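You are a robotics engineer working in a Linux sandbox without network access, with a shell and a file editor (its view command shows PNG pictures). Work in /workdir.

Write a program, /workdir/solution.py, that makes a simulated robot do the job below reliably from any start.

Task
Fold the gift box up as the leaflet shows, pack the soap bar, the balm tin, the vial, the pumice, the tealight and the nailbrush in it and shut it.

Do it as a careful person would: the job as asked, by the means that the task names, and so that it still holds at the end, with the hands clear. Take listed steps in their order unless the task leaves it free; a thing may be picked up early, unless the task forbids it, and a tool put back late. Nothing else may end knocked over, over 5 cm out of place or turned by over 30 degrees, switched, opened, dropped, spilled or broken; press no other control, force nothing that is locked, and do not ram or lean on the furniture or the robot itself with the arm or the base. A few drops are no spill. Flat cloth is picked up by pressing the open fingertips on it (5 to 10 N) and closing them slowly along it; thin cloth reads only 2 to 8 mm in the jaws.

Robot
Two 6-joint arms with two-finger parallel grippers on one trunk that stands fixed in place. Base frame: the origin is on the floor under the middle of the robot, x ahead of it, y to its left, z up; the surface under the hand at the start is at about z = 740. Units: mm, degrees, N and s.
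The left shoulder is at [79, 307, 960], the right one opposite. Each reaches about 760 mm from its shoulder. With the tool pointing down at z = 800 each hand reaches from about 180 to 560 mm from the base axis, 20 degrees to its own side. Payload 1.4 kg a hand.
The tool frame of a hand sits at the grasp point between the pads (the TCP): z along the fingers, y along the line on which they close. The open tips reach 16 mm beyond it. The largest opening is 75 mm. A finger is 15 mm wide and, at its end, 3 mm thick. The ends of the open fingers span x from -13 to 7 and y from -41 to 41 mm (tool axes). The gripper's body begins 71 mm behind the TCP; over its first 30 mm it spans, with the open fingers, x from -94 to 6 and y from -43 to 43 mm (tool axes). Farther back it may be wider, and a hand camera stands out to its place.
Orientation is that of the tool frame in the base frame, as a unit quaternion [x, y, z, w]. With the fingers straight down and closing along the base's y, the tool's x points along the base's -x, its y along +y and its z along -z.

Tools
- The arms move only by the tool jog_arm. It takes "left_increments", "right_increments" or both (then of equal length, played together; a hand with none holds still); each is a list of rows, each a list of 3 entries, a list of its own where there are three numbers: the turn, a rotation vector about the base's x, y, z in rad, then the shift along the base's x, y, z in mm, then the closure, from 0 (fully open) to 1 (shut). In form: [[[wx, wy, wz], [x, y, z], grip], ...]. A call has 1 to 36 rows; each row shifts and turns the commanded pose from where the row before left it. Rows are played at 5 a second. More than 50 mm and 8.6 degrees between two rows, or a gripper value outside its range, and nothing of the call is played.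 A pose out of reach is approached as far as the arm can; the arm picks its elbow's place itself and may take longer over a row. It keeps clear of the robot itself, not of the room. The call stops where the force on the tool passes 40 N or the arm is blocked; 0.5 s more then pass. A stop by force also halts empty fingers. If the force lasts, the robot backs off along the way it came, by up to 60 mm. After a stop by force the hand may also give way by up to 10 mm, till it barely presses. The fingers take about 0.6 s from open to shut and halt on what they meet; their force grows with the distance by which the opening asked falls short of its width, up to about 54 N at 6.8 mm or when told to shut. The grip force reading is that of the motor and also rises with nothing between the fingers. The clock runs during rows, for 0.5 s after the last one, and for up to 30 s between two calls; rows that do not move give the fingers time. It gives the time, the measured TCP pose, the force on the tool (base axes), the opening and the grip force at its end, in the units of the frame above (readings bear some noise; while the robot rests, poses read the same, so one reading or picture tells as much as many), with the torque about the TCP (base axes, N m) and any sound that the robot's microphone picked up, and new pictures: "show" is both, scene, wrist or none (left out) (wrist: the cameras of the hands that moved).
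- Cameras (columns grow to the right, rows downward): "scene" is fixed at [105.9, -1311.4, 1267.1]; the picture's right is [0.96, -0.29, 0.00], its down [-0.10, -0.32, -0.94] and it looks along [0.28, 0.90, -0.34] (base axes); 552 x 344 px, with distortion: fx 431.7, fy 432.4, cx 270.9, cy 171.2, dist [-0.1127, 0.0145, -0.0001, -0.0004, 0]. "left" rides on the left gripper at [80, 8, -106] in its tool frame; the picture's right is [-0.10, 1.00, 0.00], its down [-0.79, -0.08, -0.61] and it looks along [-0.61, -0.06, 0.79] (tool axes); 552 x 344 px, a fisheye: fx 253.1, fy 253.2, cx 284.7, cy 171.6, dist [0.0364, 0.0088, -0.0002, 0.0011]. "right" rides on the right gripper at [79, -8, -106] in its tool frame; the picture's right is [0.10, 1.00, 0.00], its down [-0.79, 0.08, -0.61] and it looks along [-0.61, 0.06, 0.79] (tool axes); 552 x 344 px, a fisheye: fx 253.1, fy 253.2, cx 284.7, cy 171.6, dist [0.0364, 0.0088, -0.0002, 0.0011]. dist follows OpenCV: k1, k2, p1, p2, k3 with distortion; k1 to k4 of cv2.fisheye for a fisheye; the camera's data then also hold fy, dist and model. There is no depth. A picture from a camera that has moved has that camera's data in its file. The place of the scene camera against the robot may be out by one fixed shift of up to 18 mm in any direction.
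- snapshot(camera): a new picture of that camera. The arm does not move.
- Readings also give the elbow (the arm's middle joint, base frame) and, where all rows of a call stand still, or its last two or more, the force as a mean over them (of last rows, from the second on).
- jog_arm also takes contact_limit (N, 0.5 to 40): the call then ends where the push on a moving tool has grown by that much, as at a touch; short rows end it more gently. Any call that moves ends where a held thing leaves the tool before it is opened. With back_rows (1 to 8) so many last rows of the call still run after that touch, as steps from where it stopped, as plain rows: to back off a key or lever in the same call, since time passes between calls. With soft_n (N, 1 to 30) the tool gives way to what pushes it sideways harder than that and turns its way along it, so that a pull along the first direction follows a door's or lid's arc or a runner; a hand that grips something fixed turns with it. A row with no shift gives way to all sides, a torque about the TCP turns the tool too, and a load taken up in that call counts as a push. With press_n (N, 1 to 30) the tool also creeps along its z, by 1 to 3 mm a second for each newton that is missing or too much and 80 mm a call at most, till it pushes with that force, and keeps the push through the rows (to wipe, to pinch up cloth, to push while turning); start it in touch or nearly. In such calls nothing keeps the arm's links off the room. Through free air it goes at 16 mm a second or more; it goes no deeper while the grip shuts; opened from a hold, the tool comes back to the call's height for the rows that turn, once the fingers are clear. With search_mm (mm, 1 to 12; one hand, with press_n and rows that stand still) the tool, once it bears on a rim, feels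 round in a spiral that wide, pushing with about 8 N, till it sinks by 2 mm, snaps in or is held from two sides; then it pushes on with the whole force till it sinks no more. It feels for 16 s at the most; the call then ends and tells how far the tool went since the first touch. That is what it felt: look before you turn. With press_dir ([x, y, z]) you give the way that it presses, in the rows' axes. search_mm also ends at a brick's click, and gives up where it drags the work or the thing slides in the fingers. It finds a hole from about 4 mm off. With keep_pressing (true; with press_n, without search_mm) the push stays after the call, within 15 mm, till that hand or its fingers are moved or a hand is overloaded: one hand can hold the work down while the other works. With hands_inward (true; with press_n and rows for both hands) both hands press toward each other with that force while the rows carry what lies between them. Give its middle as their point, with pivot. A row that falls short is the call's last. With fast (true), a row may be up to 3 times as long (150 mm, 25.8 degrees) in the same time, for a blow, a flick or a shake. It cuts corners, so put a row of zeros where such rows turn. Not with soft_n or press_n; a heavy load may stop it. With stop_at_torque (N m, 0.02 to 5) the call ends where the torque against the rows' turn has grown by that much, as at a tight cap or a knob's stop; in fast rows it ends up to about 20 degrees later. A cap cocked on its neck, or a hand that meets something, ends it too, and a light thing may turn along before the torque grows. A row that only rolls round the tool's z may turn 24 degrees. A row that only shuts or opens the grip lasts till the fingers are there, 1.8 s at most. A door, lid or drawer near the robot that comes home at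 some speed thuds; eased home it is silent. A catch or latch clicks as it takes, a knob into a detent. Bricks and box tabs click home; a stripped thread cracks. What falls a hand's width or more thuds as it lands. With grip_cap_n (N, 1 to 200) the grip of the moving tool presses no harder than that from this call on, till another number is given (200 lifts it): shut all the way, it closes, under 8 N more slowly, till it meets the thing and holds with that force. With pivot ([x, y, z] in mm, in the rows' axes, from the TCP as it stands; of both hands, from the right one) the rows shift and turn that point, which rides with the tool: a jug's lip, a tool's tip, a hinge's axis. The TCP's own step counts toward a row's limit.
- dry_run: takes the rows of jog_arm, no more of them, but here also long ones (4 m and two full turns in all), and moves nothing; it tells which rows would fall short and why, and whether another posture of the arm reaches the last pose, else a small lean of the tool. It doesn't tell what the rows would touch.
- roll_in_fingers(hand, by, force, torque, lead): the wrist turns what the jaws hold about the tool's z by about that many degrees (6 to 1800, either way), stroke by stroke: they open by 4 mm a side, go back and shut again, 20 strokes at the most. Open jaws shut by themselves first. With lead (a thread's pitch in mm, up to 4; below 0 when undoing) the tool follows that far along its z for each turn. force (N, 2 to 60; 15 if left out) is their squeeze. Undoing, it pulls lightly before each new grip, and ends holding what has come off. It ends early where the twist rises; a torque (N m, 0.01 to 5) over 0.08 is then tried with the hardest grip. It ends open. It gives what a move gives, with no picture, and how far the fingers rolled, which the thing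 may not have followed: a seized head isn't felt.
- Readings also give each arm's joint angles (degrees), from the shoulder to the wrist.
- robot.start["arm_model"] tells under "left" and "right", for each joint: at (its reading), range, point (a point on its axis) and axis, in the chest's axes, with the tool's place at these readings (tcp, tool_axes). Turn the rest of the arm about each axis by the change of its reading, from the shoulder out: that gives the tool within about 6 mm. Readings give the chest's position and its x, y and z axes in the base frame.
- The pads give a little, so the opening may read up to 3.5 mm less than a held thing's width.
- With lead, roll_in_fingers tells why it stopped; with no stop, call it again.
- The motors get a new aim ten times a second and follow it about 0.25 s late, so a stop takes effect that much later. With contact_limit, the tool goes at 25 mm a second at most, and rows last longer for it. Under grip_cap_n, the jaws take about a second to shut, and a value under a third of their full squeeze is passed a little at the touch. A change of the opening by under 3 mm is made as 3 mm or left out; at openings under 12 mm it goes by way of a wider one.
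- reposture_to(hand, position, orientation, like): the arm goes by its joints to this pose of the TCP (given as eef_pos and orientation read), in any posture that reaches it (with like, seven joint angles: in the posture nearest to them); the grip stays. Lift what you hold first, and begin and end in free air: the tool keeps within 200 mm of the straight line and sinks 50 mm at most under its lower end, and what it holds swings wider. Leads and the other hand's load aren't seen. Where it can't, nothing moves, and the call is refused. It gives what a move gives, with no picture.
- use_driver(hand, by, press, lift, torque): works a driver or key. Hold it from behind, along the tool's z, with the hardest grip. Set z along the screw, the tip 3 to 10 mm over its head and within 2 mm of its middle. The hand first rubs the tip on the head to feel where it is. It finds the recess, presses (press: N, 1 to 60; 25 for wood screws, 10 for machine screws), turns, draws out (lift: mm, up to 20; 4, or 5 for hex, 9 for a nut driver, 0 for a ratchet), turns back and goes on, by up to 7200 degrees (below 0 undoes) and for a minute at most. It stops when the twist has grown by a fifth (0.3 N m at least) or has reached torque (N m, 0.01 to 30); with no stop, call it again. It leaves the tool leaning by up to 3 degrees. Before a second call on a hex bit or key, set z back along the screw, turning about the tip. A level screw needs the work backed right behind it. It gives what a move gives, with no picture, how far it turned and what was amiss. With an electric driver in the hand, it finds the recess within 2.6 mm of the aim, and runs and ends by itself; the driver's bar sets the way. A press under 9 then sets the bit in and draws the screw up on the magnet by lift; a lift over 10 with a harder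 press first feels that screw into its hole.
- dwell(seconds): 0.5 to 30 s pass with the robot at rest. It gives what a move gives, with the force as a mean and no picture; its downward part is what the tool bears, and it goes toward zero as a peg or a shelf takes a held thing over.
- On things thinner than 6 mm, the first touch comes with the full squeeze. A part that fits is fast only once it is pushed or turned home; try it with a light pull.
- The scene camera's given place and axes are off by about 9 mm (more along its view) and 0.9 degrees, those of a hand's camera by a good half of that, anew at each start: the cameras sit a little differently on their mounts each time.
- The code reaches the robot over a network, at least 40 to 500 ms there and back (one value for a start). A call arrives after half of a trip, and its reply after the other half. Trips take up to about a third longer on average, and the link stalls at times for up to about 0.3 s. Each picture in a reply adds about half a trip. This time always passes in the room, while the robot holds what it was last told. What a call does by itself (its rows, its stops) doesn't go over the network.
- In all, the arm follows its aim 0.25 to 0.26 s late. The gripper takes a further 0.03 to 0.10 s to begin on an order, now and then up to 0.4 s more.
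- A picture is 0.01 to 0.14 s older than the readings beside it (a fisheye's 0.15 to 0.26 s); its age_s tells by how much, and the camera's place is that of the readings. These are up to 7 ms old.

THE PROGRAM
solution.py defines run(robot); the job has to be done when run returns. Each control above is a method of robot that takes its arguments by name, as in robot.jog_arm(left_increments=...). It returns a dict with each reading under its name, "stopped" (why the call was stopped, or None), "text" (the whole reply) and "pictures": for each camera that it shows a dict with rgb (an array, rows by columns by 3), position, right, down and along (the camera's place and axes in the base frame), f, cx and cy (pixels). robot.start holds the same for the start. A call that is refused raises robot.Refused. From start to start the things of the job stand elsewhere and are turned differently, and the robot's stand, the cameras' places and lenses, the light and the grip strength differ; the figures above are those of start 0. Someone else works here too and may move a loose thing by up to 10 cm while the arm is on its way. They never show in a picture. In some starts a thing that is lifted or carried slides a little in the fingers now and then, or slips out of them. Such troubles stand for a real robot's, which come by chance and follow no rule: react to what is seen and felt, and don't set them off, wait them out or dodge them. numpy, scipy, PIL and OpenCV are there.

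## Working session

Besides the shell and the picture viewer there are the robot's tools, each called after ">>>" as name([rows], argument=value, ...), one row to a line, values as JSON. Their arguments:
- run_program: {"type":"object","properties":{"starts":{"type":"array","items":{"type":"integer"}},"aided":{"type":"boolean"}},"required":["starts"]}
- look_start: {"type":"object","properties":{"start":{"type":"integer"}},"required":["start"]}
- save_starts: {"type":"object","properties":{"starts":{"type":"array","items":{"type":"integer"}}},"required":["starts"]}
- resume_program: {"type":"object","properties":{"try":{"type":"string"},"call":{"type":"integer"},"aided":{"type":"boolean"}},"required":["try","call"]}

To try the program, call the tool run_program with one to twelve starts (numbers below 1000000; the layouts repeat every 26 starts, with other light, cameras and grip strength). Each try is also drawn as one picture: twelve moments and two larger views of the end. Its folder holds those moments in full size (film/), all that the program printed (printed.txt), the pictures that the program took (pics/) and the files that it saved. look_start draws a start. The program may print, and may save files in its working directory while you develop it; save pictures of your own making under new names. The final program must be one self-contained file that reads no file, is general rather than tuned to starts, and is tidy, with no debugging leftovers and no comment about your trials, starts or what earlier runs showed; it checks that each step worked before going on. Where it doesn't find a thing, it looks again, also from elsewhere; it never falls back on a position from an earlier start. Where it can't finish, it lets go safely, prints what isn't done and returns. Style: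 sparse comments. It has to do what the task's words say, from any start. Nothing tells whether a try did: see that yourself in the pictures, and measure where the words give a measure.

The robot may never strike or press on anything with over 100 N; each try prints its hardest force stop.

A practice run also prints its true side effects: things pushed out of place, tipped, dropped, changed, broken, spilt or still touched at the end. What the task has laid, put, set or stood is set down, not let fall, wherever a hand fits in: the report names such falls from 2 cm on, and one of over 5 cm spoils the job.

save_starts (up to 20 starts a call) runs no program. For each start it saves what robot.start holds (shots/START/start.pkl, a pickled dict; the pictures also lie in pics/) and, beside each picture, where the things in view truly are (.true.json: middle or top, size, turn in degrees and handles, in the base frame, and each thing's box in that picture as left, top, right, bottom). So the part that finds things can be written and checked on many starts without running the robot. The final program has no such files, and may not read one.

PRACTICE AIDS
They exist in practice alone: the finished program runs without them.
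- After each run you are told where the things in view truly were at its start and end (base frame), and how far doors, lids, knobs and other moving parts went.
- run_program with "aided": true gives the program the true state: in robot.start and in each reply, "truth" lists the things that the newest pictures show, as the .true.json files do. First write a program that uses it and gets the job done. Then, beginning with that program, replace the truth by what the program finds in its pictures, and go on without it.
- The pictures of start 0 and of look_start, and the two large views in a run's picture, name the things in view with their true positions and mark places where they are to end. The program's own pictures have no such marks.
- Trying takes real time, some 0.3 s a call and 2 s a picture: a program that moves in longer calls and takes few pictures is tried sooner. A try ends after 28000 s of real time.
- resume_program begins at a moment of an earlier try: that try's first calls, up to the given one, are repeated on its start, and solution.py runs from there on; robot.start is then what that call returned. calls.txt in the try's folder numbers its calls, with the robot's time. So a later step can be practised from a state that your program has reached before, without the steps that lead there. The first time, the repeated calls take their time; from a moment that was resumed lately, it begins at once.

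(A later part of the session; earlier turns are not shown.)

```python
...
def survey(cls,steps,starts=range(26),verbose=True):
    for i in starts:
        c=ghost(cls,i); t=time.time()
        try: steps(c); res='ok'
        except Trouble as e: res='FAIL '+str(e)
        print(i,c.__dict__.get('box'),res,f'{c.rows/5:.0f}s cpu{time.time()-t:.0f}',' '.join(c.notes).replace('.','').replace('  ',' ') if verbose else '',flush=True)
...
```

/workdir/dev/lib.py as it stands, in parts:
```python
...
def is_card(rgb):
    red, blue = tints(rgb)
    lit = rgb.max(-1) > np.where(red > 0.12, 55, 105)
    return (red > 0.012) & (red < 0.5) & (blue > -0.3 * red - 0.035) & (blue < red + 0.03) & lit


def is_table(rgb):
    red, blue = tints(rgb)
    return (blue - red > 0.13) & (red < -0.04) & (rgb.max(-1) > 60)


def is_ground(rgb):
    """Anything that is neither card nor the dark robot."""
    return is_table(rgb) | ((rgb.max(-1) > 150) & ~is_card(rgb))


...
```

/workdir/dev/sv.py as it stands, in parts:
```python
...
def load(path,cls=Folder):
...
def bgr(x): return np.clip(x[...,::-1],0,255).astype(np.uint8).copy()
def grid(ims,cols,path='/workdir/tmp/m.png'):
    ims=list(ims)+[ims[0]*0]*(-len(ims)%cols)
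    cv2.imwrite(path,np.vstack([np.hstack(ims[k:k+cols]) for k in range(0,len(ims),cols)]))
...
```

```bash
cd /workdir && cat dev/devtools.py dev/ghost.py dev/gh.py dev/e10.py dev/sv.py dev/e6.py dev/e7.py dev/e8.py dev/build.py dev/lay.py dev/truth.py
```

```text
import pickle, os, time
np.set_printoptions(precision=1, suppress=True, linewidth=170)

def truth_of(reply):
    return {t['name'].replace('gift box ', ''): t for t in reply.get('truth', [])}

TN = {'front wall':'front','wall top':'top','inner wall':'inner','back wall':'back','lid':'lid','lid flap':'flap','left side':'sideL','right side':'sideR',
      'left front ear':'fearL','right front ear':'fearR','left back ear':'bearL','right back ear':'bearR','left lid wing':'wingL','right lid wing':'wingR'}

def true_angles(reply):
    return {TN[n]: t['now'] for n, t in truth_of(reply).items() if n in TN}

def true_box(reply):
    b = truth_of(reply).get('gift box')
    return vec(*b['centre'][:2], b['yaw'] + 90) if b else None

def tell(cell, tag, *arms, pt=TIP):
    r = cell.reply; b = truth_of(r).get('gift box')
    s = f"{tag} t{r.get('time',0):.0f}"
    for a in arms:
        p, R = cell.to_box(*a.pose()); g, Rg = cell.to_box(*a.true_chain(a.goal)[:2])
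        k = pt if a is arms[-1] else TIP
        f = lambda x, n=0: ','.join(f'{c:.{n}f}' for c in x)
        s += f" {a.name[0]} tip[{f(p+R@k)}] lag[{f(p+R@k-g-Rg@k)}] P[{f(rz(-cell.box[2])@a.pushing(k), 1)}] w{a.width:.1f}"
    if b and (np.abs(true_box(r) - cell.__dict__.get('told_box', 0)).max() > 0.5 or b['tilt']):
        cell.told_box = true_box(r); s += f" box{true_box(r)}" + (f" z{b['centre'][2]} tilt{b['tilt']}" if b['tilt'] else '')
    old = cell.__dict__.setdefault('told', {})
    new = {n: v for n, v in true_angles(r).items() if abs(v - old.get(n, 0)) > 1.4}; old.update(new)
    s += ' ' + ' '.join(f'{n}={v:.0f}' for n, v in new.items())
    if r.get('stopped'): s += ' STOP ' + str(r['stopped'])
    for k in r:
        if 'reach' in k or 'sound' in k or 'hear' in k or 'microph' in k: s += f' [{k}: {r[k]}]'
    print(s, flush=True)

def overlay(pic, eye, axes, angles, found=None, S=2):
    im = cv2.resize(pic.rgb[:, :, ::-1].astype(np.uint8), None, fx=S, fy=S, interpolation=cv2.INTER_CUBIC)
    fr = fold_frames(angles); P = rim_points(fr, RIM)[0]
    d = np.linalg.norm(P - eye, axis=1); vis = hits(fr, eye, unit(P - eye)).min(0) > d - 4
    X = (P - eye) @ axes
    for u, v in pic.pixels(X)[vis & (X[:, 2] > 5)]: cv2.circle(im, (int((u + .5) * S), int((v + .5) * S)), 1, (0, 140, 0), -1)
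    for u, v in ([] if found is None else found): cv2.circle(im, (int((u + .5) * S), int((v + .5) * S)), 1, (0, 0, 255), -1)
    return im

class Spy:
    def __init__(s, robot): s.robot = robot; s.start = robot.start; s.Refused = robot.Refused; s.n = 0; s.log = []
    def __getattr__(s, k):
        f = getattr(s.robot, k)
        def g(**kw):
            r = f(**kw); s.n += 1
            odd = [l for l in r.get('text', '').split('\n') if l and not l.startswith(('time', 'left_', 'right_', 'chest', 'truth', 'pictures', 'picture', 'left joints allow', 'right joints allow', 'taken'))]
            if odd: print('   >>', s.n, ' | '.join(odd)[:170])
            s.log.append((k, kw, {a: b for a, b in r.items() if a not in ('text', 'pictures')}))
            return r
        return g

def dump(cell, name):
    d = {k: v for k, v in cell.__dict__.items() if k not in ('robot',)}
    n = getattr(cell.robot, 'n', 0) + getattr(cell, 'base_calls', 0)
    d['base_calls'] = n
    def plain(o):
        d = dict(o.__dict__); d['exit'] = [tuple(a) for a in o.exit]
        if d.get('hold'): d['hold'] = tuple(d['hold'])
        return d
    d['arms'] = {h: plain(a) for h, a in cell.arms.items()}; d.pop('left'); d.pop('right')
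    d['reply'] = {k: v for k, v in cell.reply.items() if k != 'pictures'}
    d['holder'] = cell.holder.name if cell.holder else None
    d['blocks'] = {k: tuple(b) for k, b in cell.blocks.items()}
    if 'pressing' in d: d['pressing'] = tuple(d['pressing'])
    keep = {}
    for k, v in d.items():
        try: pickle.dumps(v); keep[k] = v
        except Exception as e: pass
    pickle.dump(keep, open(name + '.state', 'wb')); print('CHECKPOINT', name, 'call', n)

def restore(robot, path, cls=None):
    d = pickle.load(open(path, 'rb')); cls = aided(cls); cell = cls.__new__(cls); arms = {}
    for h, a in d['arms'].items(): arms[h] = Arm.__new__(Arm); arms[h].__dict__.update(a)
    for a in arms.values():
        a.exit = [Aim(*x) for x in getattr(a, 'exit', [])]
        if getattr(a, 'hold', None): a.hold = Aim(*a.hold)
    cell.__dict__.update(d); cell.arms = arms; cell.left, cell.right = arms['left'], arms['right']; cell.robot = Spy(robot) if robot else None
    cell.holder = arms.get(d['holder'])
    cell.blocks = {k: Block(*b) for k, b in cell.blocks.items()}
    if 'pressing' in d: cell.pressing = Aim(*d['pressing'])
    if robot is not None: cell.reply = robot.start
    return cell

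def aided(cls):
    class Aided(cls):
        def tell(self, tag, arm=None, pt=TIP):
            tell(self, tag, *([arm] if arm else []), pt=pt)
        def note(self, arm, b):
            print(' plan', arm.name, *[None if o is None else np.round(o).astype(int).tolist() for o in b[1:]], round(b[0]))
        def saw(self, arm, pic, loose):
            f = self.last_fit; self.nsaw = self.__dict__.get('nsaw', 0) + 1
            tb = true_box(self.reply); ta = true_angles(self.reply)
            d = '' if tb is None or not hasattr(self, 'cal0') else self.box - self.cal0 - tb + self.box0
            print(' saw', self.nsaw, arm.name, self.box, d, f and f"n{f['count']} {f['share']:.2f}", ' '.join(f"{n}={self.angles[n]:.0f}±{f['spread'][n] if f else 0:.1f}" + (f"({ta[n]:.0f})" if n in ta else '') for n in loose))
            cv2.imwrite(f'saw{self.nsaw}.png', overlay(pic, *self.to_box(*arm.camera()), self.angles, f and f['found'], 1))
            pickle.dump((pic.__dict__, self.to_box(*arm.camera()), self.angles, ta), open(f'saw{self.nsaw}.pkl', 'wb'))
        def peek(self):
            r = self.reply
            if true_box(r) is not None:
                b = truth_of(r)['gift box']; self.angles.update({n: v for n, v in true_angles(r).items() if n[:4] != 'side' or self.angles[n] > 88 or not self.arms['left' if n[4] == 'L' else 'right'].exit})
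                d = true_box(r) - self.box0; d[2] = wrap(d[2])
                d = self.cal0 + d - self.box
                if np.abs(d).max() > 1.5: print('peek moves box by', d)
                self.box = self.box + np.where(np.abs(d) > 1.5, d, 0)
    return Aided

def setup(robot, cls):
    cell = aided(cls)(Spy(robot))
    cell.box, cell.left.errors, cell.right.errors, cell.cover = pickle.load(open('/workdir/dev/cal1.pkl', 'rb'))
    cell.cal0, cell.box0 = cell.box.copy(), true_box(robot.start)
    L = pickle.load(open('/workdir/dev/layouts.pkl', 'rb'))[1]
    for k, b in enumerate(L['boards']): cell.blocks[k] = Block(b[:2], b[2], vec(130, 60), 748)
    for n, it in L['items'].items(): cell.blocks[n] = Block(it[:2], it[2], vec(30, 19), 767)
    return cell

def A(at, R, point=TIP, grip=None, push=(0, 0, 0)):
    return Aim(vec(*at), R, point, grip, vec(*push))

def run(robot):
    c = restore(robot, FROM, globals().get('CLS', Folder))
    try: steps(c)
    except Trouble as e: print('TROUBLE', e)
import sys,pickle,time; sys.path.insert(0,'/workdir/dev')
import numpy as np
from lib import *
import lib
np.set_printoptions(precision=0,suppress=True,linewidth=170)
HOLDS=False
LAY=pickle.load(open('/workdir/dev/layouts.pkl','rb'))
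class Rob:
    def __init__(s,i): s.start=pickle.load(open(f'/workdir/shots/{i}/start.pkl','rb'))
def ghost(cls,i):
    class G(cls):
        rows=0; notes=[]
        def play(self,tracks,rest=0,show=None,**o):
            n=max(len(t) for t in tracks.values())+rest; self.rows+=n+2.5
            for arm,t in tracks.items():
                if t: arm.goal,arm.grip,arm.bias=t[-1]; arm.q=arm.goal.copy(); arm.width=75*(1-arm.grip)
            return {'stopped':None}
        def photograph(self,arm,aim=None):
            if aim is not None: self.travel(arm,aim)
        def glimpse_box(self,*a): pass
        def see_box(self,*a): return dict(ok=1)
        def wait(self,s): self.rows+=5*s
        def note(self,arm,b):
            f=lambda o:','.join(f'{x:.0f}' for x in o) if o is not None else '-'
            self.notes=self.notes+[f"{arm.name[0]}[{f(b[1])}]"+(f"h[{f(b[2])}]" if HOLDS else '')+f"{b[0]:.0f}"]
    c=G(Rob(i)); L=LAY[i]; c.box=L['box'].copy()
    for k,b in enumerate(L['boards']): c.blocks[k]=Block(b[:2],b[2],vec(130,60),748)
    for n,it in L['items'].items(): c.blocks[n]=Block(it[:2],it[2],vec(30,19),767)
    return c
def survey(cls,steps,starts=range(26),verbose=True):
    for i in starts:
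        c=ghost(cls,i); t=time.time()
        try: steps(c); res='ok'
        except Trouble as e: res='FAIL '+str(e)
        print(i,c.__dict__.get('box'),res,f'{c.rows/5:.0f}s cpu{time.time()-t:.0f}',' '.join(c.notes).replace('.','').replace('  ',' ') if verbose else '',flush=True)
def ghost_from(path,cls):
    ns=dict(globals()); exec(open('/workdir/dev/devtools.py').read(),ns)
    np.set_printoptions(precision=0,suppress=True,linewidth=170)
    o=ns['restore'](None,path,cls); c=ghost(cls,1); c.__dict__.update(o.__dict__); return c
from ghost import *
dump=lambda *a: None
exec(open(sys.argv[1]).read())
c=ghost_from(FROM,globals().get('CLS',Folder)); c.peek=lambda: None; t=time.time()
try: steps(c)
finally: print(' '.join(c.notes), f'{c.rows/5:.0f}s cpu{time.time()-t:.0f}')
def run(robot):
    c = aided(Folder)(Spy(robot)); c.reply = robot.start
    LAY = pickle.load(open('/workdir/dev/layouts.pkl', 'rb'))
    c.blocks['low'] = Block(vec(500, 0), 0, vec(900, 900), 765)
    sm = c.saw
    def saw(arm, pic, loose):
        f = c.last_fit; print(f"{arm.name[0]}{f['count']}/{f['share']:.2f}/{np.linalg.norm(f['x'][3:]):.0f}" if f else 'none', end=' ')
    c.saw = saw
    try:
        c.find_blank(); c.calibrate()
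        k = min(LAY, key=lambda k: np.abs(LAY[k]['box'] - c.box).sum()); L = LAY[k]
        print('\nlayout', k, c.box, c.box - L['box'], c.left.errors[:6], c.right.errors[:6])
        n0 = len(c.shots)
        for j, (n, it) in enumerate(L['items'].items()):
            arm = c.left if it[1] > -60 else c.right
            at = c.to_box(vec(*it[:2], 757) + np.r_[(c.box - L['box'])[:2], 0])[0]
            try: c.photograph(arm, c.view(arm, at, 230, (0, 70, -70)[j % 3], 0)[0])
            except Trouble as e: print(n, e)
    except Trouble as e: print('TROUBLE', e)
    pickle.dump(dict(shots=[(s.arm.name, s.q, {**s.pic.__dict__, 'rgb': s.pic.rgb.astype(np.uint8)}) for s in c.shots], errors={h: a.errors for h, a in c.arms.items()}, box=c.box, start={k: v for k, v in robot.start.items() if k != 'pictures'}), open('survey.pkl', 'wb'))
from ghost import *
import cv2, glob
def load(path,cls=Folder):
    d=pickle.load(open(path,'rb'))
    class Rb: start=d['start']
    c=cls(Rb); c.box=d['box']
    for h,e in d['errors'].items(): c.arms[h].errors=e
    for h,q,p in d['shots']:
        pic=Picture.__new__(Picture); pic.__dict__.update(p); pic.rgb=pic.rgb.astype(np.float32); c.shots.append(Shot(c.arms[h],q,pic))
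    c.k=min(LAY,key=lambda k:np.abs(LAY[k]['box']-c.box).sum())
    return c
def bgr(x): return np.clip(x[...,::-1],0,255).astype(np.uint8).copy()
def grid(ims,cols,path='/workdir/tmp/m.png'):
    ims=list(ims)+[ims[0]*0]*(-len(ims)%cols)
    cv2.imwrite(path,np.vstack([np.hstack(ims[k:k+cols]) for k in range(0,len(ims),cols)]))
ns=dict(globals()); exec(open('/workdir/dev/devtools.py').read(),ns); overlay=ns['overlay']
def run(robot):
    c = setup(robot, Folder)
    L, R = c.left, c.right
    try:
        c.fold_side(-1); c.peek(); c.fold_side(1); c.leave(L, R); c.peek(); c.tell('sides')
        dump(c, 'sides')
        c.park(L); c.park(R)
        c.hold_sides([L, R]); c.place(vec(370, -60, -8) + c.cal0 - c.box0); c.peek(); c.tell('placed', R)
        for s in (-1, 1):
            a = c.arm_at(s)
            c.fold_ear(s, 1, 154, 94); c.fold_ear(s, -1, 148, 85); c.hold_sides([a], 0, 10 if s > 0 else -10); c.peek()
        c.leave(R); c.hold_sides([R], 0, 10)
        c.place(vec(397, -60, -7) + c.cal0 - c.box0)
        c.tilt(-1, 55); c.leave(L, R); c.peek(); c.tell('bent')
        dump(c, 'bent')
        c.roll_front(R); c.peek()
        dump(c, 'rolled')
    except Trouble as e: print('TROUBLE', e)
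    c.play({R: []}, rest=1, show='both')
def run(robot):
    c = restore(robot, '/workdir/runs/025_start1/bent.state', Folder)
    L, R = c.left, c.right
    old = c.tell
    def t(tag, *a):
        old(tag + f" F{c.reply['right_finger_force']}", *a)
    c.tell = t
    try:
        c.roll_front(R); c.peek()
        c.leave(L); c.tell('free')
        del c.tell
        dump(c, 'rolled')
    except Trouble as e: print('TROUBLE', e)
    c.play({R: []}, rest=1, show='wrist')
def steps(c):
    L, R = c.left, c.right
    c.peek()
    c.press_top(R)
    c.shut_lid(R)
    c.leave(L); c.wait(20); c.tell('later')
    c.look(R, vec(0, 0, 40), {'back': 5, 'lid': 10}, 280)
    dump(c, 'shut')
FROM = '/workdir/runs/034_start1/bentflap.state'
import sys,glob
parts=sorted(glob.glob('/workdir/src/[a-y]_*.py'))
s=''.join(open(p).read() for p in parts)
open('/workdir/dev/lib.py','w').write(s)
if len(sys.argv)>1: s+='\n\n'+open('/workdir/dev/devtools.py').read()+'\n\n'+open(sys.argv[1]).read()
else: s+=open('/workdir/src/z_run.py').read()
open('/workdir/solution.py','w').write(s)
import sys; sys.path.insert(0,'/workdir/dev')
import numpy as np, cv2, pickle
from truth import *
from cam import *
SETS=(('soap bar','balm tin','vial'),('pumice','tealight','nailbrush'))
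def layout(i):
    T=things(i); ctr,a=boxpose(T); L=dict(box=np.r_[ctr,np.degrees(a)],items={},boards=[])
    for S,bn in zip(SETS,('soap board','brush board')):
        P=np.array([T[n]['centre'][:2] for n in S if n in T])
        for n in S:
            if n in T: L['items'][n]=np.r_[T[n]['centre'][:2],T[n]['yaw']]
        if bn in T: L['boards'].append(np.r_[T[bn]['centre'][:2],T[bn]['yaw']+90])
        elif len(P)==3:
            d=P[:,None]-P[None]; n=np.linalg.norm(d,axis=2); k=np.unravel_index(n.argmax(),n.shape)
            L['boards'].append(np.r_[P.mean(0),np.degrees(np.arctan2(d[k][1],d[k][0]))])
        else: print(i,'missing',S,len(P))
    return L
if __name__=='__main__':
    import lib
    ims=[]; all={}
    for i in range(26):
        L=all[i]=layout(i); ctr,a=L['box'][:2],np.radians(L['box'][2]); s=3.0
        c=load(f'/workdir/shots/{i}/pics/000_scene.png')
        im=boxview(c,ctr,a,-300,520,-400,400,740,s)[:,:,::-1].copy()
        px=lambda P:np.c_[(P[:,0]+300)/s,(400-P[:,1])/s].round().astype(np.int32)
        B=np.array([[np.cos(a),-np.sin(a)],[np.sin(a),np.cos(a)]])
        for n,(_,_,_,o) in lib.PANELS.items(): cv2.polylines(im,[px(o)],True,(0,0,200),1)
        for x,y,k in L['boards']:
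            k=np.radians(k); R=np.array([[np.cos(k),-np.sin(k)],[np.sin(k),np.cos(k)]])
            cv2.polylines(im,[px((np.array([[-130,-60],[130,-60],[130,60],[-130,60]])@R.T+[x,y]-ctr)@B)],True,(0,120,0),1)
        cv2.polylines(im,[px((np.array([[155,420],[155,-420]])-ctr)@B)],False,(0,255,255),1)
        cv2.putText(im,str(i),(3,16),0,0.6,(0,0,0),4);cv2.putText(im,str(i),(3,16),0,0.6,(0,255,255),1)
        ims.append(im)
    pickle.dump(all,open('/workdir/dev/layouts.pkl','wb'))
    ims+= [ims[0]*0]*4
    cv2.imwrite('/workdir/tmp/m.png',np.vstack([np.hstack(ims[k:k+6]) for k in range(0,30,6)]))
import json,numpy as np
def things(i):
    T={}
    for c in ['scene','left','right']:
        for t in json.load(open(f'/workdir/shots/{i}/pics/000_{c}.true.json'))['things']:
            T[t['name']]=t
    return T
def boxpose(T):
    b=T['gift box']; a=np.radians(b['yaw']+90)
    ax=[]
    for n,t in T.items():
        if 'axis' in t:
            d=np.arctan2(t['axis'][1],t['axis'][0])-a
            ax.append((d+np.pi/4)%(np.pi/2)-np.pi/4)
    if ax: a+=np.mean(ax)
    return np.array(b['centre'][:2]),a
```

>>> run_program(starts=[28,55,33,63,43,76])

```text
start 28: the program ran to its end; ended at 37 s after 24 calls; force stops 0; side effects: none; picture: runs/043_start28/film.png
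truly, at the start (base frame, mm): gift box middle [376.0, -50.0, 741.0], turned -102.0 degrees; soap bar middle [376.0, 200.0, 757.0], turned -36.0 degrees; gift box inside top [377.0, -50.0, 743.0], turned -102.0 degrees; balm tin middle [430.0, 266.0, 757.0], turned -50.0 degrees; vial middle [485.0, 331.0, 757.0], turned -43.0 degrees; pumice middle [357.0, -364.0, 757.0], turned 76.0 degrees; tealight middle [442.0, -373.0, 756.0], turned 84.0 degrees; nailbrush middle [526.0, -381.0, 757.0], turned 90.0 degrees; gift box right side middle [349.0, -178.0, 741.0], turned to 0.0 degrees (shut 90.0, open 0.0); yellow t-shirt middle [492.0, 531.0, 773.0], its own corners (two of the hem, then the upper outer ends) [[507.0, 575.0, 741.0], [512.0, 520.0, 741.0], [511.0, 432.0, 741.0], [441.0, 576.0, 741.0]], the middle of its top edge [490.0, 501.0, 797.0], 19% lying open; gift box right back ear middle [448.0, -198.0, 741.0], turned to 0.0 degrees (shut 90.0, open 0.0); gift box right front ear middle [249.0, -157.0, 741.0], turned to -0.0 degrees (shut 90.0, open 0.0); gift box back wall middle [475.0, -70.0, 741.0], turned to -0.0 degrees (shut 90.0, open 0.0); gift box front wall middle [276.0, -29.0, 741.0], turned to -0.0 degrees (shut 90.0, open 0.0); gift box wall top middle [249.0, -24.0, 741.0], turned to -0.0 degrees (shut 90.0, open 0.0); gift box right lid wing middle [548.0, -208.0, 741.0], turned to 0.0 degrees (shut 90.0, open 0.0)
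truly, at the end (base frame, mm): gift box middle [376.0, -50.0, 741.0], turned -102.0 degrees; soap bar middle [376.0, 200.0, 757.0], turned -36.0 degrees; gift box inside top [377.0, -50.0, 743.0], turned -102.0 degrees; balm tin middle [430.0, 266.0, 757.0], turned -50.0 degrees; vial middle [485.0, 331.0, 757.0], turned -43.0 degrees; pumice middle [357.0, -364.0, 757.0], turned 76.0 degrees; tealight middle [442.0, -373.0, 756.0], turned 84.0 degrees; nailbrush middle [526.0, -381.0, 757.0], turned 90.0 degrees; soap board middle [430.0, 266.0, 744.0], turned -40.0 degrees; gift box right side middle [349.0, -178.0, 741.0], turned to 0.0 degrees (shut 90.0, open 0.0); gift box right back ear middle [448.0, -198.0, 741.0], turned to 0.0 degrees (shut 90.0, open 0.0); brush board middle [442.0, -373.0, 744.0], turned 84.0 degrees; gift box left front ear middle [301.0, 99.0, 741.0], turned to -0.0 degrees (shut 90.0, open 0.0); gift box right front ear middle [249.0, -157.0, 741.0], turned to -0.0 degrees (shut 90.0, open 0.0); gift box left side middle [402.0, 79.0, 741.0], turned to 0.0 degrees (shut 90.0, open 0.0); gift box right lid wing middle [548.0, -208.0, 741.0], turned to 0.0 degrees (shut 90.0, open 0.0)
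truly, parts that move: gift box right side turns from 90 (shut) to 0 (open) degrees: 0 at the start, 0 to 0 on the way, 0 at the end; gift box right back ear turns from 90 (shut) to 0 (open) degrees: 0 at the start, 0 to 0 on the way, 0 at the end; gift box right front ear turns from 90 (shut) to 0 (open) degrees: -0 at the start, -0 to -0 on the way, -0 at the end; gift box back wall turns from 90 (shut) to 0 (open) degrees: -0 at the start, -0 to -0 on the way, -0 at the end; gift box front wall turns from 90 (shut) to 0 (open) degrees: -0 at the start, -0 to -0 on the way, -0 at the end; gift box wall top turns from 90 (shut) to 0 (open) degrees: -0 at the start, -0 to -0 on the way, -0 at the end; gift box right lid wing turns from 90 (shut) to 0 (open) degrees: 0 at the start, 0 to 0 on the way, 0 at the end; gift box left front ear turns from 90 (shut) to 0 (open) degrees: -0 at the start, -0 to -0 on the way, -0 at the end
TROUBLE the flat box is not to be seen

start 55: the program ran to its end; ended at 89 s after 45 calls; force stops 0; side effects: none; picture: runs/043_start55/film.png
truly, at the start (base frame, mm): gift box middle [342.0, 39.0, 741.0], turned -69.0 degrees; soap bar middle [406.0, 335.0, 757.0], turned -89.0 degrees; gift box inside top [344.0, 39.0, 743.0], turned -69.0 degrees; balm tin middle [491.0, 331.0, 757.0], turned -103.0 degrees; vial middle [575.0, 326.0, 757.0], turned -96.0 degrees; pumice middle [570.0, -266.0, 757.0], turned -106.0 degrees; tealight middle [486.0, -255.0, 756.0], turned -98.0 degrees; nailbrush middle [402.0, -243.0, 757.0], turned -92.0 degrees; gift box right front ear middle [295.0, -121.0, 741.0], turned to -0.0 degrees (shut 90.0, open 0.0); gift box right side middle [390.0, -83.0, 741.0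], turned to 0.0 degrees (shut 90.0, open 0.0); gift box left side middle [294.0, 161.0, 741.0], turned to 0.0 degrees (shut 90.0, open 0.0); gift box front wall middle [248.0, 2.0, 741.0], turned to -0.0 degrees (shut 90.0, open 0.0); gift box wall top middle [222.0, -8.0, 741.0], turned to -0.0 degrees (shut 90.0, open 0.0); gift box left front ear middle [199.0, 123.0, 741.0], turned to -0.0 degrees (shut 90.0, open 0.0); gift box inner wall middle [197.0, -18.0, 741.0], turned to -0.0 degrees (shut 90.0, open 0.0); gift box left back ear middle [388.0, 198.0, 741.0], turned to 0.0 degrees (shut 90.0, open 0.0)
truly, at the end (base frame, mm): gift box middle [342.0, 39.0, 741.0], turned -69.0 degrees; soap bar middle [406.0, 335.0, 757.0], turned -89.0 degrees; gift box inside top [344.0, 39.0, 743.0], turned -69.0 degrees; balm tin middle [491.0, 331.0, 757.0], turned -103.0 degrees; vial middle [575.0, 326.0, 757.0], turned -96.0 degrees; pumice middle [570.0, -266.0, 757.0], turned -106.0 degrees; tealight middle [486.0, -255.0, 756.0], turned -98.0 degrees; nailbrush middle [402.0, -243.0, 757.0], turned -92.0 degrees; soap board middle [491.0, 331.0, 744.0], turned -93.0 degrees; brush board middle [486.0, -255.0, 744.0], turned -98.0 degrees; gift box left lid wing middle [485.0, 224.0, 741.0], turned to 0.0 degrees (shut 90.0, open 0.0); gift box right side middle [390.0, -83.0, 741.0], turned to 0.0 degrees (shut 90.0, open 0.0); gift box right front ear middle [295.0, -121.0, 741.0], turned to -0.0 degrees (shut 90.0, open 0.0); gift box lid flap middle [611.0, 144.0, 741.0], turned to 0.0 degrees (shut 90.0, open 0.0); gift box left back ear middle [388.0, 198.0, 741.0], turned to 0.0 degrees (shut 90.0, open 0.0); gift box right back ear middle [484.0,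 -46.0, 741.0], turned to 0.0 degrees (shut 90.0, open 0.0)
truly, parts that move: gift box right front ear turns from 90 (shut) to 0 (open) degrees: -0 at the start, -0 to -0 on the way, -0 at the end; gift box right side turns from 90 (shut) to 0 (open) degrees: 0 at the start, 0 to 0 on the way, 0 at the end; gift box left side turns from 90 (shut) to 0 (open) degrees: 0 at the start, 0 to 0 on the way, 0 at the end; gift box front wall turns from 90 (shut) to 0 (open) degrees: -0 at the start, -0 to -0 on the way, -0 at the end; gift box wall top turns from 90 (shut) to 0 (open) degrees: -0 at the start, -0 to -0 on the way, -0 at the end; gift box left front ear turns from 90 (shut) to 0 (open) degrees: -0 at the start, -0 to -0 on the way, -0 at the end; gift box inner wall turns from 90 (shut) to 0 (open) degrees: -0 at the start, -0 to -0 on the way, -0 at the end; gift box left back ear turns from 90 (shut) to 0 (open) degrees: 0 at the start, 0 to 0 on the way, 0 at the end
l173/0.97/15 l100/0.93/5 l140/0.86/1 l90/0.60/2 l172/0.90/3 l167/0.97/2 r210/1.01/12 r95/0.99/3 r228/1.02/2 r136/0.98/2 r140/0.93/1 r141/1.00/1 
layout 3 [346.9  40.2  21.3] [ 4.9  1.2 -0.4] [ 0.3  0.6 -0.9 -2.9  0.9 -2.1] [ 0.2  0.5 -0.8 -0.6  2.2  1.3]

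start 33: the program ran to its end; ended at 77 s after 45 calls; force stops 0; side effects: none; picture: runs/043_start33/film.png
truly, at the start (base frame, mm): gift box middle [330.0, 44.0, 741.0], turned -113.0 degrees; soap bar middle [400.0, 270.0, 757.0], turned -53.0 degrees; gift box inside top [332.0, 43.0, 743.0], turned -113.0 degrees; balm tin middle [471.0, 317.0, 757.0], turned -67.0 degrees; vial middle [542.0, 364.0, 757.0], turned -60.0 degrees; pumice middle [387.0, -276.0, 757.0], turned 61.0 degrees; tealight middle [466.0, -307.0, 756.0], turned 69.0 degrees; nailbrush middle [545.0, -338.0, 757.0], turned 75.0 degrees; gift box left front ear middle [286.0, 204.0, 741.0], turned to -0.0 degrees (shut 90.0, open 0.0); gift box left side middle [381.0, 165.0, 741.0], turned to 0.0 degrees (shut 90.0, open 0.0); gift box front wall middle [237.0, 83.0, 741.0], turned to -0.0 degrees (shut 90.0, open 0.0); gift box wall top middle [211.0, 93.0, 741.0], turned to -0.0 degrees (shut 90.0, open 0.0); gift box inner wall middle [186.0, 104.0, 741.0], turned to -0.0 degrees (shut 90.0, open 0.0); gift box right back ear middle [373.0, -116.0, 741.0], turned to 0.0 degrees (shut 90.0, open 0.0); gift box right side middle [280.0, -77.0, 741.0], turned to 0.0 degrees (shut 90.0, open 0.0); gift box left back ear middle [474.0, 126.0, 741.0], turned to 0.0 degrees (shut 90.0, open 0.0)
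truly, at the end (base frame, mm): gift box middle [330.0, 44.0, 741.0], turned -113.0 degrees; soap bar middle [400.0, 270.0, 757.0], turned -53.0 degrees; gift box inside top [332.0, 43.0, 743.0], turned -113.0 degrees; balm tin middle [471.0, 317.0, 757.0], turned -67.0 degrees; vial middle [542.0, 364.0, 757.0], turned -60.0 degrees; pumice middle [387.0, -276.0, 757.0], turned 61.0 degrees; tealight middle [466.0, -307.0, 756.0], turned 69.0 degrees; nailbrush middle [545.0, -338.0, 757.0], turned 75.0 degrees; soap board middle [471.0, 317.0, 744.0], turned -57.0 degrees; brush board middle [466.0, -307.0, 744.0], turned 69.0 degrees; yellow t-shirt middle [492.0, 581.0, 773.0], its own corners (two of the hem, then the upper outer ends) [[507.0, 625.0, 741.0], [512.0, 570.0, 741.0], [511.0, 482.0, 741.0], [441.0, 626.0, 741.0]], the middle of its top edge [490.0, 551.0, 797.0], 19% lying open; gift box right lid wing middle [469.0, -145.0, 741.0], turned to 0.0 degrees (shut 90.0, open 0.0); muslin middle [505.0, -553.0, 754.0], its own corners [[494.0, -483.0, 741.0], [440.0, -528.0, 741.0], [534.0, -591.0, 767.0], [579.0, -521.0, 741.0]], 22% lying open; gift box left back ear middle [474.0, 126.0, 741.0], turned to 0.0 degrees (shut 90.0, open 0.0); gift box left side middle [381.0, 165.0, 741.0], turned to 0.0 degrees (shut 90.0, open 0.0); gift box lid flap middle [597.0, -67.0, 741.0], turned to 0.0 degrees (shut 90.0, open 0.0)
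truly, parts that move: gift box left front ear turns from 90 (shut) to 0 (open) degrees: -0 at the start, -0 to -0 on the way, -0 at the end; gift box left side turns from 90 (shut) to 0 (open) degrees: 0 at the start, 0 to 0 on the way, 0 at the end; gift box front wall turns from 90 (shut) to 0 (open) degrees: -0 at the start, -0 to -0 on the way, -0 at the end; gift box wall top turns from 90 (shut) to 0 (open) degrees: -0 at the start, -0 to -0 on the way, -0 at the end; gift box inner wall turns from 90 (shut) to 0 (open) degrees: -0 at the start, -0 to -0 on the way, -0 at the end; gift box right back ear turns from 90 (shut) to 0 (open) degrees: 0 at the start, 0 to 0 on the way, 0 at the end; gift box right side turns from 90 (shut) to 0 (open) degrees: 0 at the start, 0 to 0 on the way, 0 at the end; gift box left back ear turns from 90 (shut) to 0 (open) degrees: 0 at the start, 0 to 0 on the way, 0 at the end
l173/0.90/31 l91/0.91/11 l148/0.77/5 l134/0.97/2 l137/0.89/1 l130/0.92/1 r176/0.98/11 r119/1.03/5 r151/0.97/2 r139/0.97/1 r198/0.97/2 r172/0.97/2 
layout 7 [315.   44.9 -23.4] [-15.    0.9  -1. ] [-0.3  1.2 -0.1  3.7 -3.1  1.5] [-0.4  0.5  0.   4.  -1.7 -1.2]

start 63: the program ran to its end; ended at 106 s after 53 calls; force stops 0; side effects: none; picture: runs/043_start63/film.png
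truly, at the start (base frame, mm): gift box middle [430.0, -66.0, 741.0], turned -105.0 degrees; soap bar middle [539.0, 185.0, 757.0], turned 95.0 degrees; gift box inside top [432.0, -66.0, 743.0], turned -105.0 degrees; balm tin middle [454.0, 184.0, 757.0], turned 81.0 degrees; vial middle [370.0, 183.0, 757.0], turned 88.0 degrees; pumice middle [585.0, -356.0, 757.0], turned -56.0 degrees; tealight middle [522.0, -413.0, 756.0], turned -48.0 degrees; nailbrush middle [459.0, -470.0, 757.0], turned -42.0 degrees; yellow t-shirt middle [542.0, 481.0, 773.0], its own corners (two of the hem, then the upper outer ends) [[557.0, 525.0, 741.0], [561.0, 470.0, 741.0], [561.0, 382.0, 741.0], [490.0, 526.0, 741.0]], the middle of its top edge [540.0, 451.0, 797.0], 19% lying open; muslin middle [555.0, -653.0, 754.0], its own corners [[544.0, -583.0, 741.0], [490.0, -628.0, 741.0], [584.0, -691.0, 767.0], [629.0, -621.0, 741.0]], 22% lying open; soap board middle [454.0, 184.0, 744.0], turned 91.0 degrees; brush board middle [522.0, -413.0, 744.0], turned -48.0 degrees; gift box left front ear middle [364.0, 87.0, 741.0], turned to -0.0 degrees (shut 90.0, open 0.0); gift box left side middle [464.0, 61.0, 741.0], turned to 0.0 degrees (shut 90.0, open 0.0)
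truly, at the end (base frame, mm): gift box middle [430.0, -66.0, 741.0], turned -105.0 degrees; soap bar middle [539.0, 185.0, 757.0], turned 95.0 degrees; gift box inside top [432.0, -66.0, 743.0], turned -105.0 degrees; balm tin middle [454.0, 184.0, 757.0], turned 81.0 degrees; vial middle [370.0, 183.0, 757.0], turned 88.0 degrees; pumice middle [585.0, -356.0, 757.0], turned -56.0 degrees; tealight middle [522.0, -413.0, 756.0], turned -48.0 degrees; nailbrush middle [459.0, -470.0, 757.0], turned -42.0 degrees; brush board middle [522.0, -413.0, 744.0], turned -48.0 degrees; soap board middle [454.0, 184.0, 744.0], turned 91.0 degrees; gift box left front ear middle [364.0, 87.0, 741.0], turned to -0.0 degrees (shut 90.0, open 0.0); gift box left side middle [464.0, 61.0, 741.0], turned to 0.0 degrees (shut 90.0, open 0.0); muslin middle [555.0, -653.0, 754.0], its own corners [[544.0, -583.0, 741.0], [490.0, -628.0, 741.0], [584.0, -691.0, 767.0], [629.0, -621.0, 741.0]], 22% lying open; gift box wall top middle [305.0, -33.0, 741.0], turned to -0.0 degrees (shut 90.0, open 0.0); gift box front wall middle [332.0, -40.0, 741.0], turned to -0.0 degrees (shut 90.0, open 0.0); gift box inner wall middle [279.0, -26.0, 741.0], turned to -0.0 degrees (shut 90.0, open 0.0)
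truly, parts that move: gift box left front ear turns from 90 (shut) to 0 (open) degrees: -0 at the start, -0 to -0 on the way, -0 at the end; gift box left side turns from 90 (shut) to 0 (open) degrees: 0 at the start, 0 to 0 on the way, 0 at the end; gift box inner wall turns from 90 (shut) to 0 (open) degrees: -0 at the start, -0 to -0 on the way, -0 at the end; gift box wall top turns from 90 (shut) to 0 (open) degrees: -0 at the start, -0 to -0 on the way, -0 at the end; gift box front wall turns from 90 (shut) to 0 (open) degrees: -0 at the start, -0 to -0 on the way, -0 at the end; gift box right front ear turns from 90 (shut) to 0 (open) degrees: -0 at the start, -0 to -0 on the way, -0 at the end; gift box right side turns from 90 (shut) to 0 (open) degrees: 0 at the start, 0 to 0 on the way, 0 at the end; gift box right back ear turns from 90 (shut) to 0 (open) degrees: 0 at the start, 0 to 0 on the way, 0 at the end
l184/0.97/9 l106/0.98/5 l162/0.94/1 l133/1.00/1 l142/0.93/1 l131/1.05/2 r205/1.01/3 r91/0.81/4 r179/0.99/1 r95/0.66/1 r119/0.70/2 r139/0.92/1 
layout 11 [423.7 -66.6 -14.8] [-6.3 -0.6  0.2] [ 0.   0.1  0.4 -0.4 -0.5  1.6] [-0.1  1.2 -0.6  2.2  0.3  1.2]

start 43: the program ran to its end; ended at 89 s after 45 calls; force stops 0; side effects: none; picture: runs/043_start43/film.png
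truly, at the start (base frame, mm): gift box middle [390.0, 77.0, 741.0], turned -86.0 degrees; soap bar middle [558.0, 395.0, 757.0], turned 125.0 degrees; gift box inside top [392.0, 77.0, 743.0], turned -86.0 degrees; balm tin middle [485.0, 352.0, 757.0], turned 111.0 degrees; vial middle [412.0, 309.0, 757.0], turned 118.0 degrees; pumice middle [367.0, -320.0, 757.0], turned 123.0 degrees; tealight middle [431.0, -264.0, 756.0], turned 131.0 degrees; nailbrush middle [495.0, -208.0, 757.0], turned 137.0 degrees; gift box right front ear middle [297.0, -61.0, 741.0], turned to -0.0 degrees (shut 90.0, open 0.0); gift box wall top middle [261.0, 68.0, 741.0], turned to -0.0 degrees (shut 90.0, open 0.0); gift box inner wall middle [234.0, 66.0, 741.0], turned to -0.0 degrees (shut 90.0, open 0.0); gift box front wall middle [289.0, 70.0, 741.0], turned to -0.0 degrees (shut 90.0, open 0.0); gift box right side middle [400.0, -54.0, 741.0], turned to 0.0 degrees (shut 90.0, open 0.0); yellow t-shirt middle [492.0, 631.0, 773.0], its own corners (two of the hem, then the upper outer ends) [[507.0, 675.0, 741.0], [512.0, 620.0, 741.0], [511.0, 532.0, 741.0], [441.0, 676.0, 741.0]], the middle of its top edge [490.0, 601.0, 797.0], 19% lying open; gift box right back ear middle [500.0, -46.0, 741.0], turned to 0.0 degrees (shut 90.0, open 0.0); soap board middle [485.0, 352.0, 744.0], turned 121.0 degrees
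truly, at the end (base frame, mm): gift box middle [390.0, 77.0, 741.0], turned -86.0 degrees; soap bar middle [558.0, 395.0, 757.0], turned 125.0 degrees; gift box inside top [392.0, 77.0, 743.0], turned -86.0 degrees; balm tin middle [485.0, 352.0, 757.0], turned 111.0 degrees; vial middle [412.0, 309.0, 757.0], turned 118.0 degrees; pumice middle [367.0, -320.0, 757.0], turned 123.0 degrees; tealight middle [431.0, -264.0, 756.0], turned 131.0 degrees; nailbrush middle [495.0, -208.0, 757.0], turned 137.0 degrees; brush board middle [431.0, -264.0, 744.0], turned 131.0 degrees; soap board middle [485.0, 352.0, 744.0], turned 121.0 degrees; gift box left side middle [381.0, 208.0, 741.0], turned to 0.0 degrees (shut 90.0, open 0.0); gift box left back ear middle [481.0, 215.0, 741.0], turned to 0.0 degrees (shut 90.0, open 0.0); gift box right back ear middle [500.0, -46.0, 741.0], turned to 0.0 degrees (shut 90.0, open 0.0); gift box left front ear middle [278.0, 200.0, 741.0], turned to -0.0 degrees (shut 90.0, open 0.0); gift box right side middle [400.0, -54.0, 741.0], turned to 0.0 degrees (shut 90.0, open 0.0); gift box left lid wing middle [581.0, 212.0, 741.0], turned to 0.0 degrees (shut 90.0, open 0.0)
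truly, parts that move: gift box right front ear turns from 90 (shut) to 0 (open) degrees: -0 at the start, -0 to -0 on the way, -0 at the end; gift box wall top turns from 90 (shut) to 0 (open) degrees: -0 at the start, -0 to -0 on the way, -0 at the end; gift box inner wall turns from 90 (shut) to 0 (open) degrees: -0 at the start, -0 to -0 on the way, -0 at the end; gift box front wall turns from 90 (shut) to 0 (open) degrees: -0 at the start, -0 to -0 on the way, -0 at the end; gift box right side turns from 90 (shut) to 0 (open) degrees: 0 at the start, 0 to 0 on the way, 0 at the end; gift box right back ear turns from 90 (shut) to 0 (open) degrees: 0 at the start, 0 to 0 on the way, 0 at the end; gift box left front ear turns from 90 (shut) to 0 (open) degrees: -0 at the start, -0 to -0 on the way, -0 at the end; gift box left side turns from 90 (shut) to 0 (open) degrees: 0 at the start, 0 to 0 on the way, 0 at the end
l185/0.98/33 l113/0.97/15 l197/0.93/4 l141/1.01/1 l155/0.91/1 l148/0.94/1 r195/0.99/25 r108/0.97/11 r167/0.89/3 r157/0.96/1 r160/0.96/2 r127/1.00/1 
layout 17 [391.7  83.    4.5] [1.7 6.  0.5] [ 0.2  0.9 -0.3 -0.4  3.3 -2.9] [ 0.2  0.4 -0.7 -3.7 -1.6  6.2]

start 76: the program ran to its end; ended at 84 s after 45 calls; force stops 0; side effects: none; picture: runs/043_start76/film.png
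truly, at the start (base frame, mm): gift box middle [333.0, -167.0, 741.0], turned -103.0 degrees; soap bar middle [578.0, 200.0, 757.0], turned 114.0 degrees; gift box inside top [335.0, -167.0, 743.0], turned -103.0 degrees; balm tin middle [498.0, 171.0, 757.0], turned 100.0 degrees; vial middle [418.0, 143.0, 757.0], turned 107.0 degrees; pumice middle [519.0, -537.0, 757.0], turned -144.0 degrees; tealight middle [459.0, -476.0, 756.0], turned -136.0 degrees; nailbrush middle [400.0, -415.0, 757.0], turned -130.0 degrees; yellow t-shirt middle [492.0, 431.0, 773.0], its own corners (two of the hem, then the upper outer ends) [[507.0, 475.0, 741.0], [511.0, 420.0, 741.0], [511.0, 332.0, 741.0], [440.0, 476.0, 741.0]], the middle of its top edge [490.0, 401.0, 797.0], 19% lying open; brush board middle [459.0, -476.0, 744.0], turned -136.0 degrees; muslin middle [505.0, -703.0, 754.0], its own corners [[494.0, -633.0, 741.0], [440.0, -678.0, 741.0], [534.0, -741.0, 767.0], [579.0, -671.0, 741.0]], 22% lying open; soap board middle [498.0, 171.0, 744.0], turned 110.0 degrees; gift box right side middle [303.0, -294.0, 741.0], turned to 0.0 degrees (shut 90.0, open 0.0); gift box right back ear middle [401.0, -317.0, 741.0], turned to 0.0 degrees (shut 90.0, open 0.0); gift box right front ear middle [203.0, -271.0, 741.0], turned to -0.0 degrees (shut 90.0, open 0.0); gift box right lid wing middle [500.0, -331.0, 741.0], turned to 0.0 degrees (shut 90.0, open 0.0)
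truly, at the end (base frame, mm): gift box middle [333.0, -167.0, 741.0], turned -103.0 degrees; soap bar middle [578.0, 200.0, 757.0], turned 114.0 degrees; gift box inside top [335.0, -167.0, 743.0], turned -103.0 degrees; balm tin middle [498.0, 171.0, 757.0], turned 100.0 degrees; vial middle [418.0, 143.0, 757.0], turned 107.0 degrees; pumice middle [519.0, -537.0, 757.0], turned -144.0 degrees; tealight middle [459.0, -476.0, 756.0], turned -136.0 degrees; nailbrush middle [400.0, -415.0, 757.0], turned -130.0 degrees; soap board middle [498.0, 171.0, 744.0], turned 110.0 degrees; brush board middle [459.0, -476.0, 744.0], turned -136.0 degrees; gift box right back ear middle [401.0, -317.0, 741.0], turned to 0.0 degrees (shut 90.0, open 0.0); gift box right lid wing middle [500.0, -331.0, 741.0], turned to 0.0 degrees (shut 90.0, open 0.0); gift box right side middle [303.0, -294.0, 741.0], turned to 0.0 degrees (shut 90.0, open 0.0); gift box left side middle [363.0, -39.0, 741.0], turned to 0.0 degrees (shut 90.0, open 0.0); gift box left back ear middle [461.0, -63.0, 741.0], turned to 0.0 degrees (shut 90.0, open 0.0); gift box left front ear middle [264.0, -16.0, 741.0], turned to -0.0 degrees (shut 90.0, open 0.0)
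truly, parts that move: gift box right side turns from 90 (shut) to 0 (open) degrees: 0 at the start, 0 to 0 on the way, 0 at the end; gift box right back ear turns from 90 (shut) to 0 (open) degrees: 0 at the start, 0 to 0 on the way, 0 at the end; gift box right front ear turns from 90 (shut) to 0 (open) degrees: -0 at the start, -0 to -0 on the way, -0 at the end; gift box right lid wing turns from 90 (shut) to 0 (open) degrees: 0 at the start, 0 to 0 on the way, 0 at the end; gift box left front ear turns from 90 (shut) to 0 (open) degrees: -0 at the start, -0 to -0 on the way, -0 at the end; gift box left side turns from 90 (shut) to 0 (open) degrees: 0 at the start, 0 to 0 on the way, 0 at the end; gift box left back ear turns from 90 (shut) to 0 (open) degrees: 0 at the start, 0 to 0 on the way, 0 at the end; gift box wall top turns from 90 (shut) to 0 (open) degrees: -0 at the start, -0 to -0 on the way, -0 at the end
l199/0.96/23 l121/1.00/2 l169/1.00/2 l164/0.93/1 l169/0.91/3 l171/0.97/2 r187/0.95/11 r101/0.96/8 r190/0.95/4 r138/0.95/2 r154/0.91/1 r123/0.92/1 
layout 24 [ 332.7 -170.6  -13.2] [-0.3 -3.6  0.2] [ 0.2  1.2 -0.8  1.1  2.2  1. ] [ 0.1  0.6 -0.5 -2.3  0.   2.1]
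```

```bash
cd /workdir/dev && cat > t14.py <<'E'
from sv import *
c=load('/workdir/runs/043_start28/survey.pkl')
ims=[]
for s in c.shots[:4]:
    im=bgr(s.pic.rgb); sm=cv2.GaussianBlur(s.pic.rgb,(0,0),1.0)
    m=np.zeros_like(im); m[is_card(sm)]=(200,150,255); m[is_table(sm)]=(255,100,0); m[is_ground(sm)&~is_table(sm)]=(0,200,0)
    ims+=[im,m]
grid(ims,2)
E
python t14.py
```

```text
(no output)
```

View /workdir/tmp/m.png

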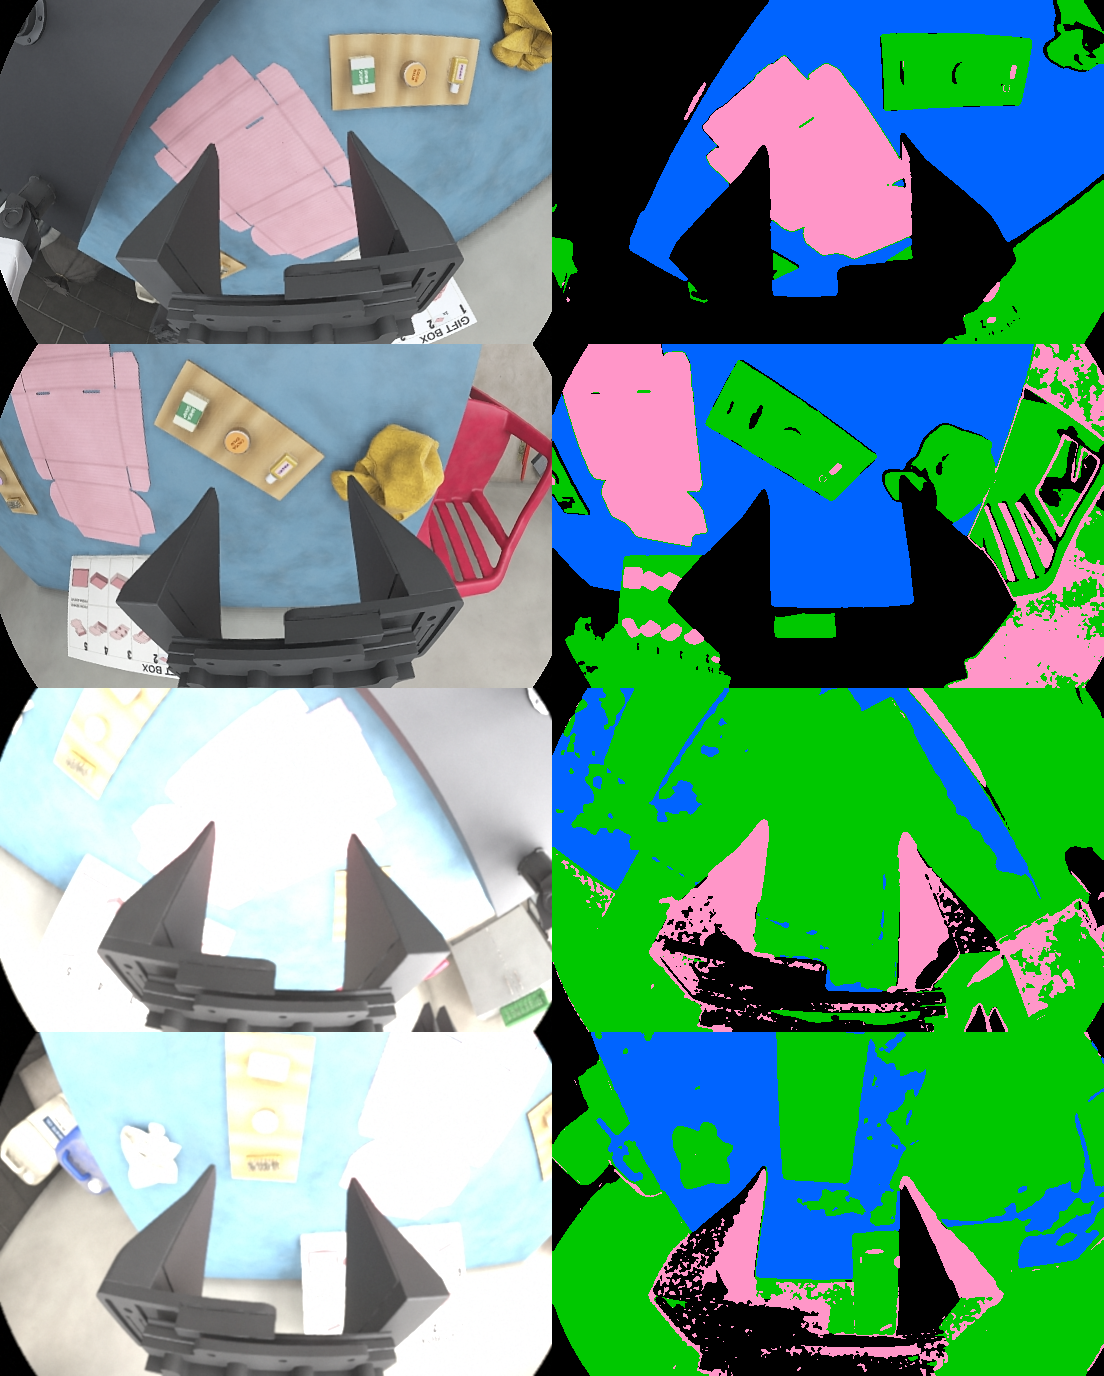

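```bash
cd /workdir/dev && cat > t15.py <<'E'
from sv import *
c=load('/workdir/runs/043_start28/survey.pkl')
ims=[cv2.resize(bgr(s.pic.rgb),None,fx=.5,fy=.5,interpolation=cv2.INTER_AREA) for s in c.shots]
import glob
print(sorted(glob.glob('/workdir/runs/043_start28/pics/*'))[:12])
for n in ('left','right','scene'):
    im=cv2.imread(f'/workdir/runs/043_start28/pics/000_{n}.png')
    if im is not None: ims.append(cv2.resize(im,None,fx=.5,fy=.5,interpolation=cv2.INTER_AREA))
grid(ims,4)
E
python t15.py; cat /workdir/runs/043_start28/pics/000_right.json
```

```text
['/workdir/runs/043_start28/pics/000_left.json', '/workdir/runs/043_start28/pics/000_left.png', '/workdir/runs/043_start28/pics/000_right.json', '/workdir/runs/043_start28/pics/000_right.png', '/workdir/runs/043_start28/pics/000_scene.json', '/workdir/runs/043_start28/pics/000_scene.png', '/workdir/runs/043_start28/pics/002_left.json', '/workdir/runs/043_start28/pics/002_left.png', '/workdir/runs/043_start28/pics/005_left.json', '/workdir/runs/043_start28/pics/005_left.png', '/workdir/runs/043_start28/pics/007_right.json', '/workdir/runs/043_start28/pics/007_right.png']
{"position": [272.4, -188.1, 1059.3], "right": [-0.0978, 0.9952, 0.0082], "down": [0.7886, 0.0724, 0.6107], "along": [0.607, 0.0662, -0.7919], "f": 253.1, "cx": 284.7, "cy": 171.6, "fy": 253.2, "dist": [0.0364, 0.0088, -0.0002, 0.0011], "model": "fisheye", "age_s": 0.155}
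```

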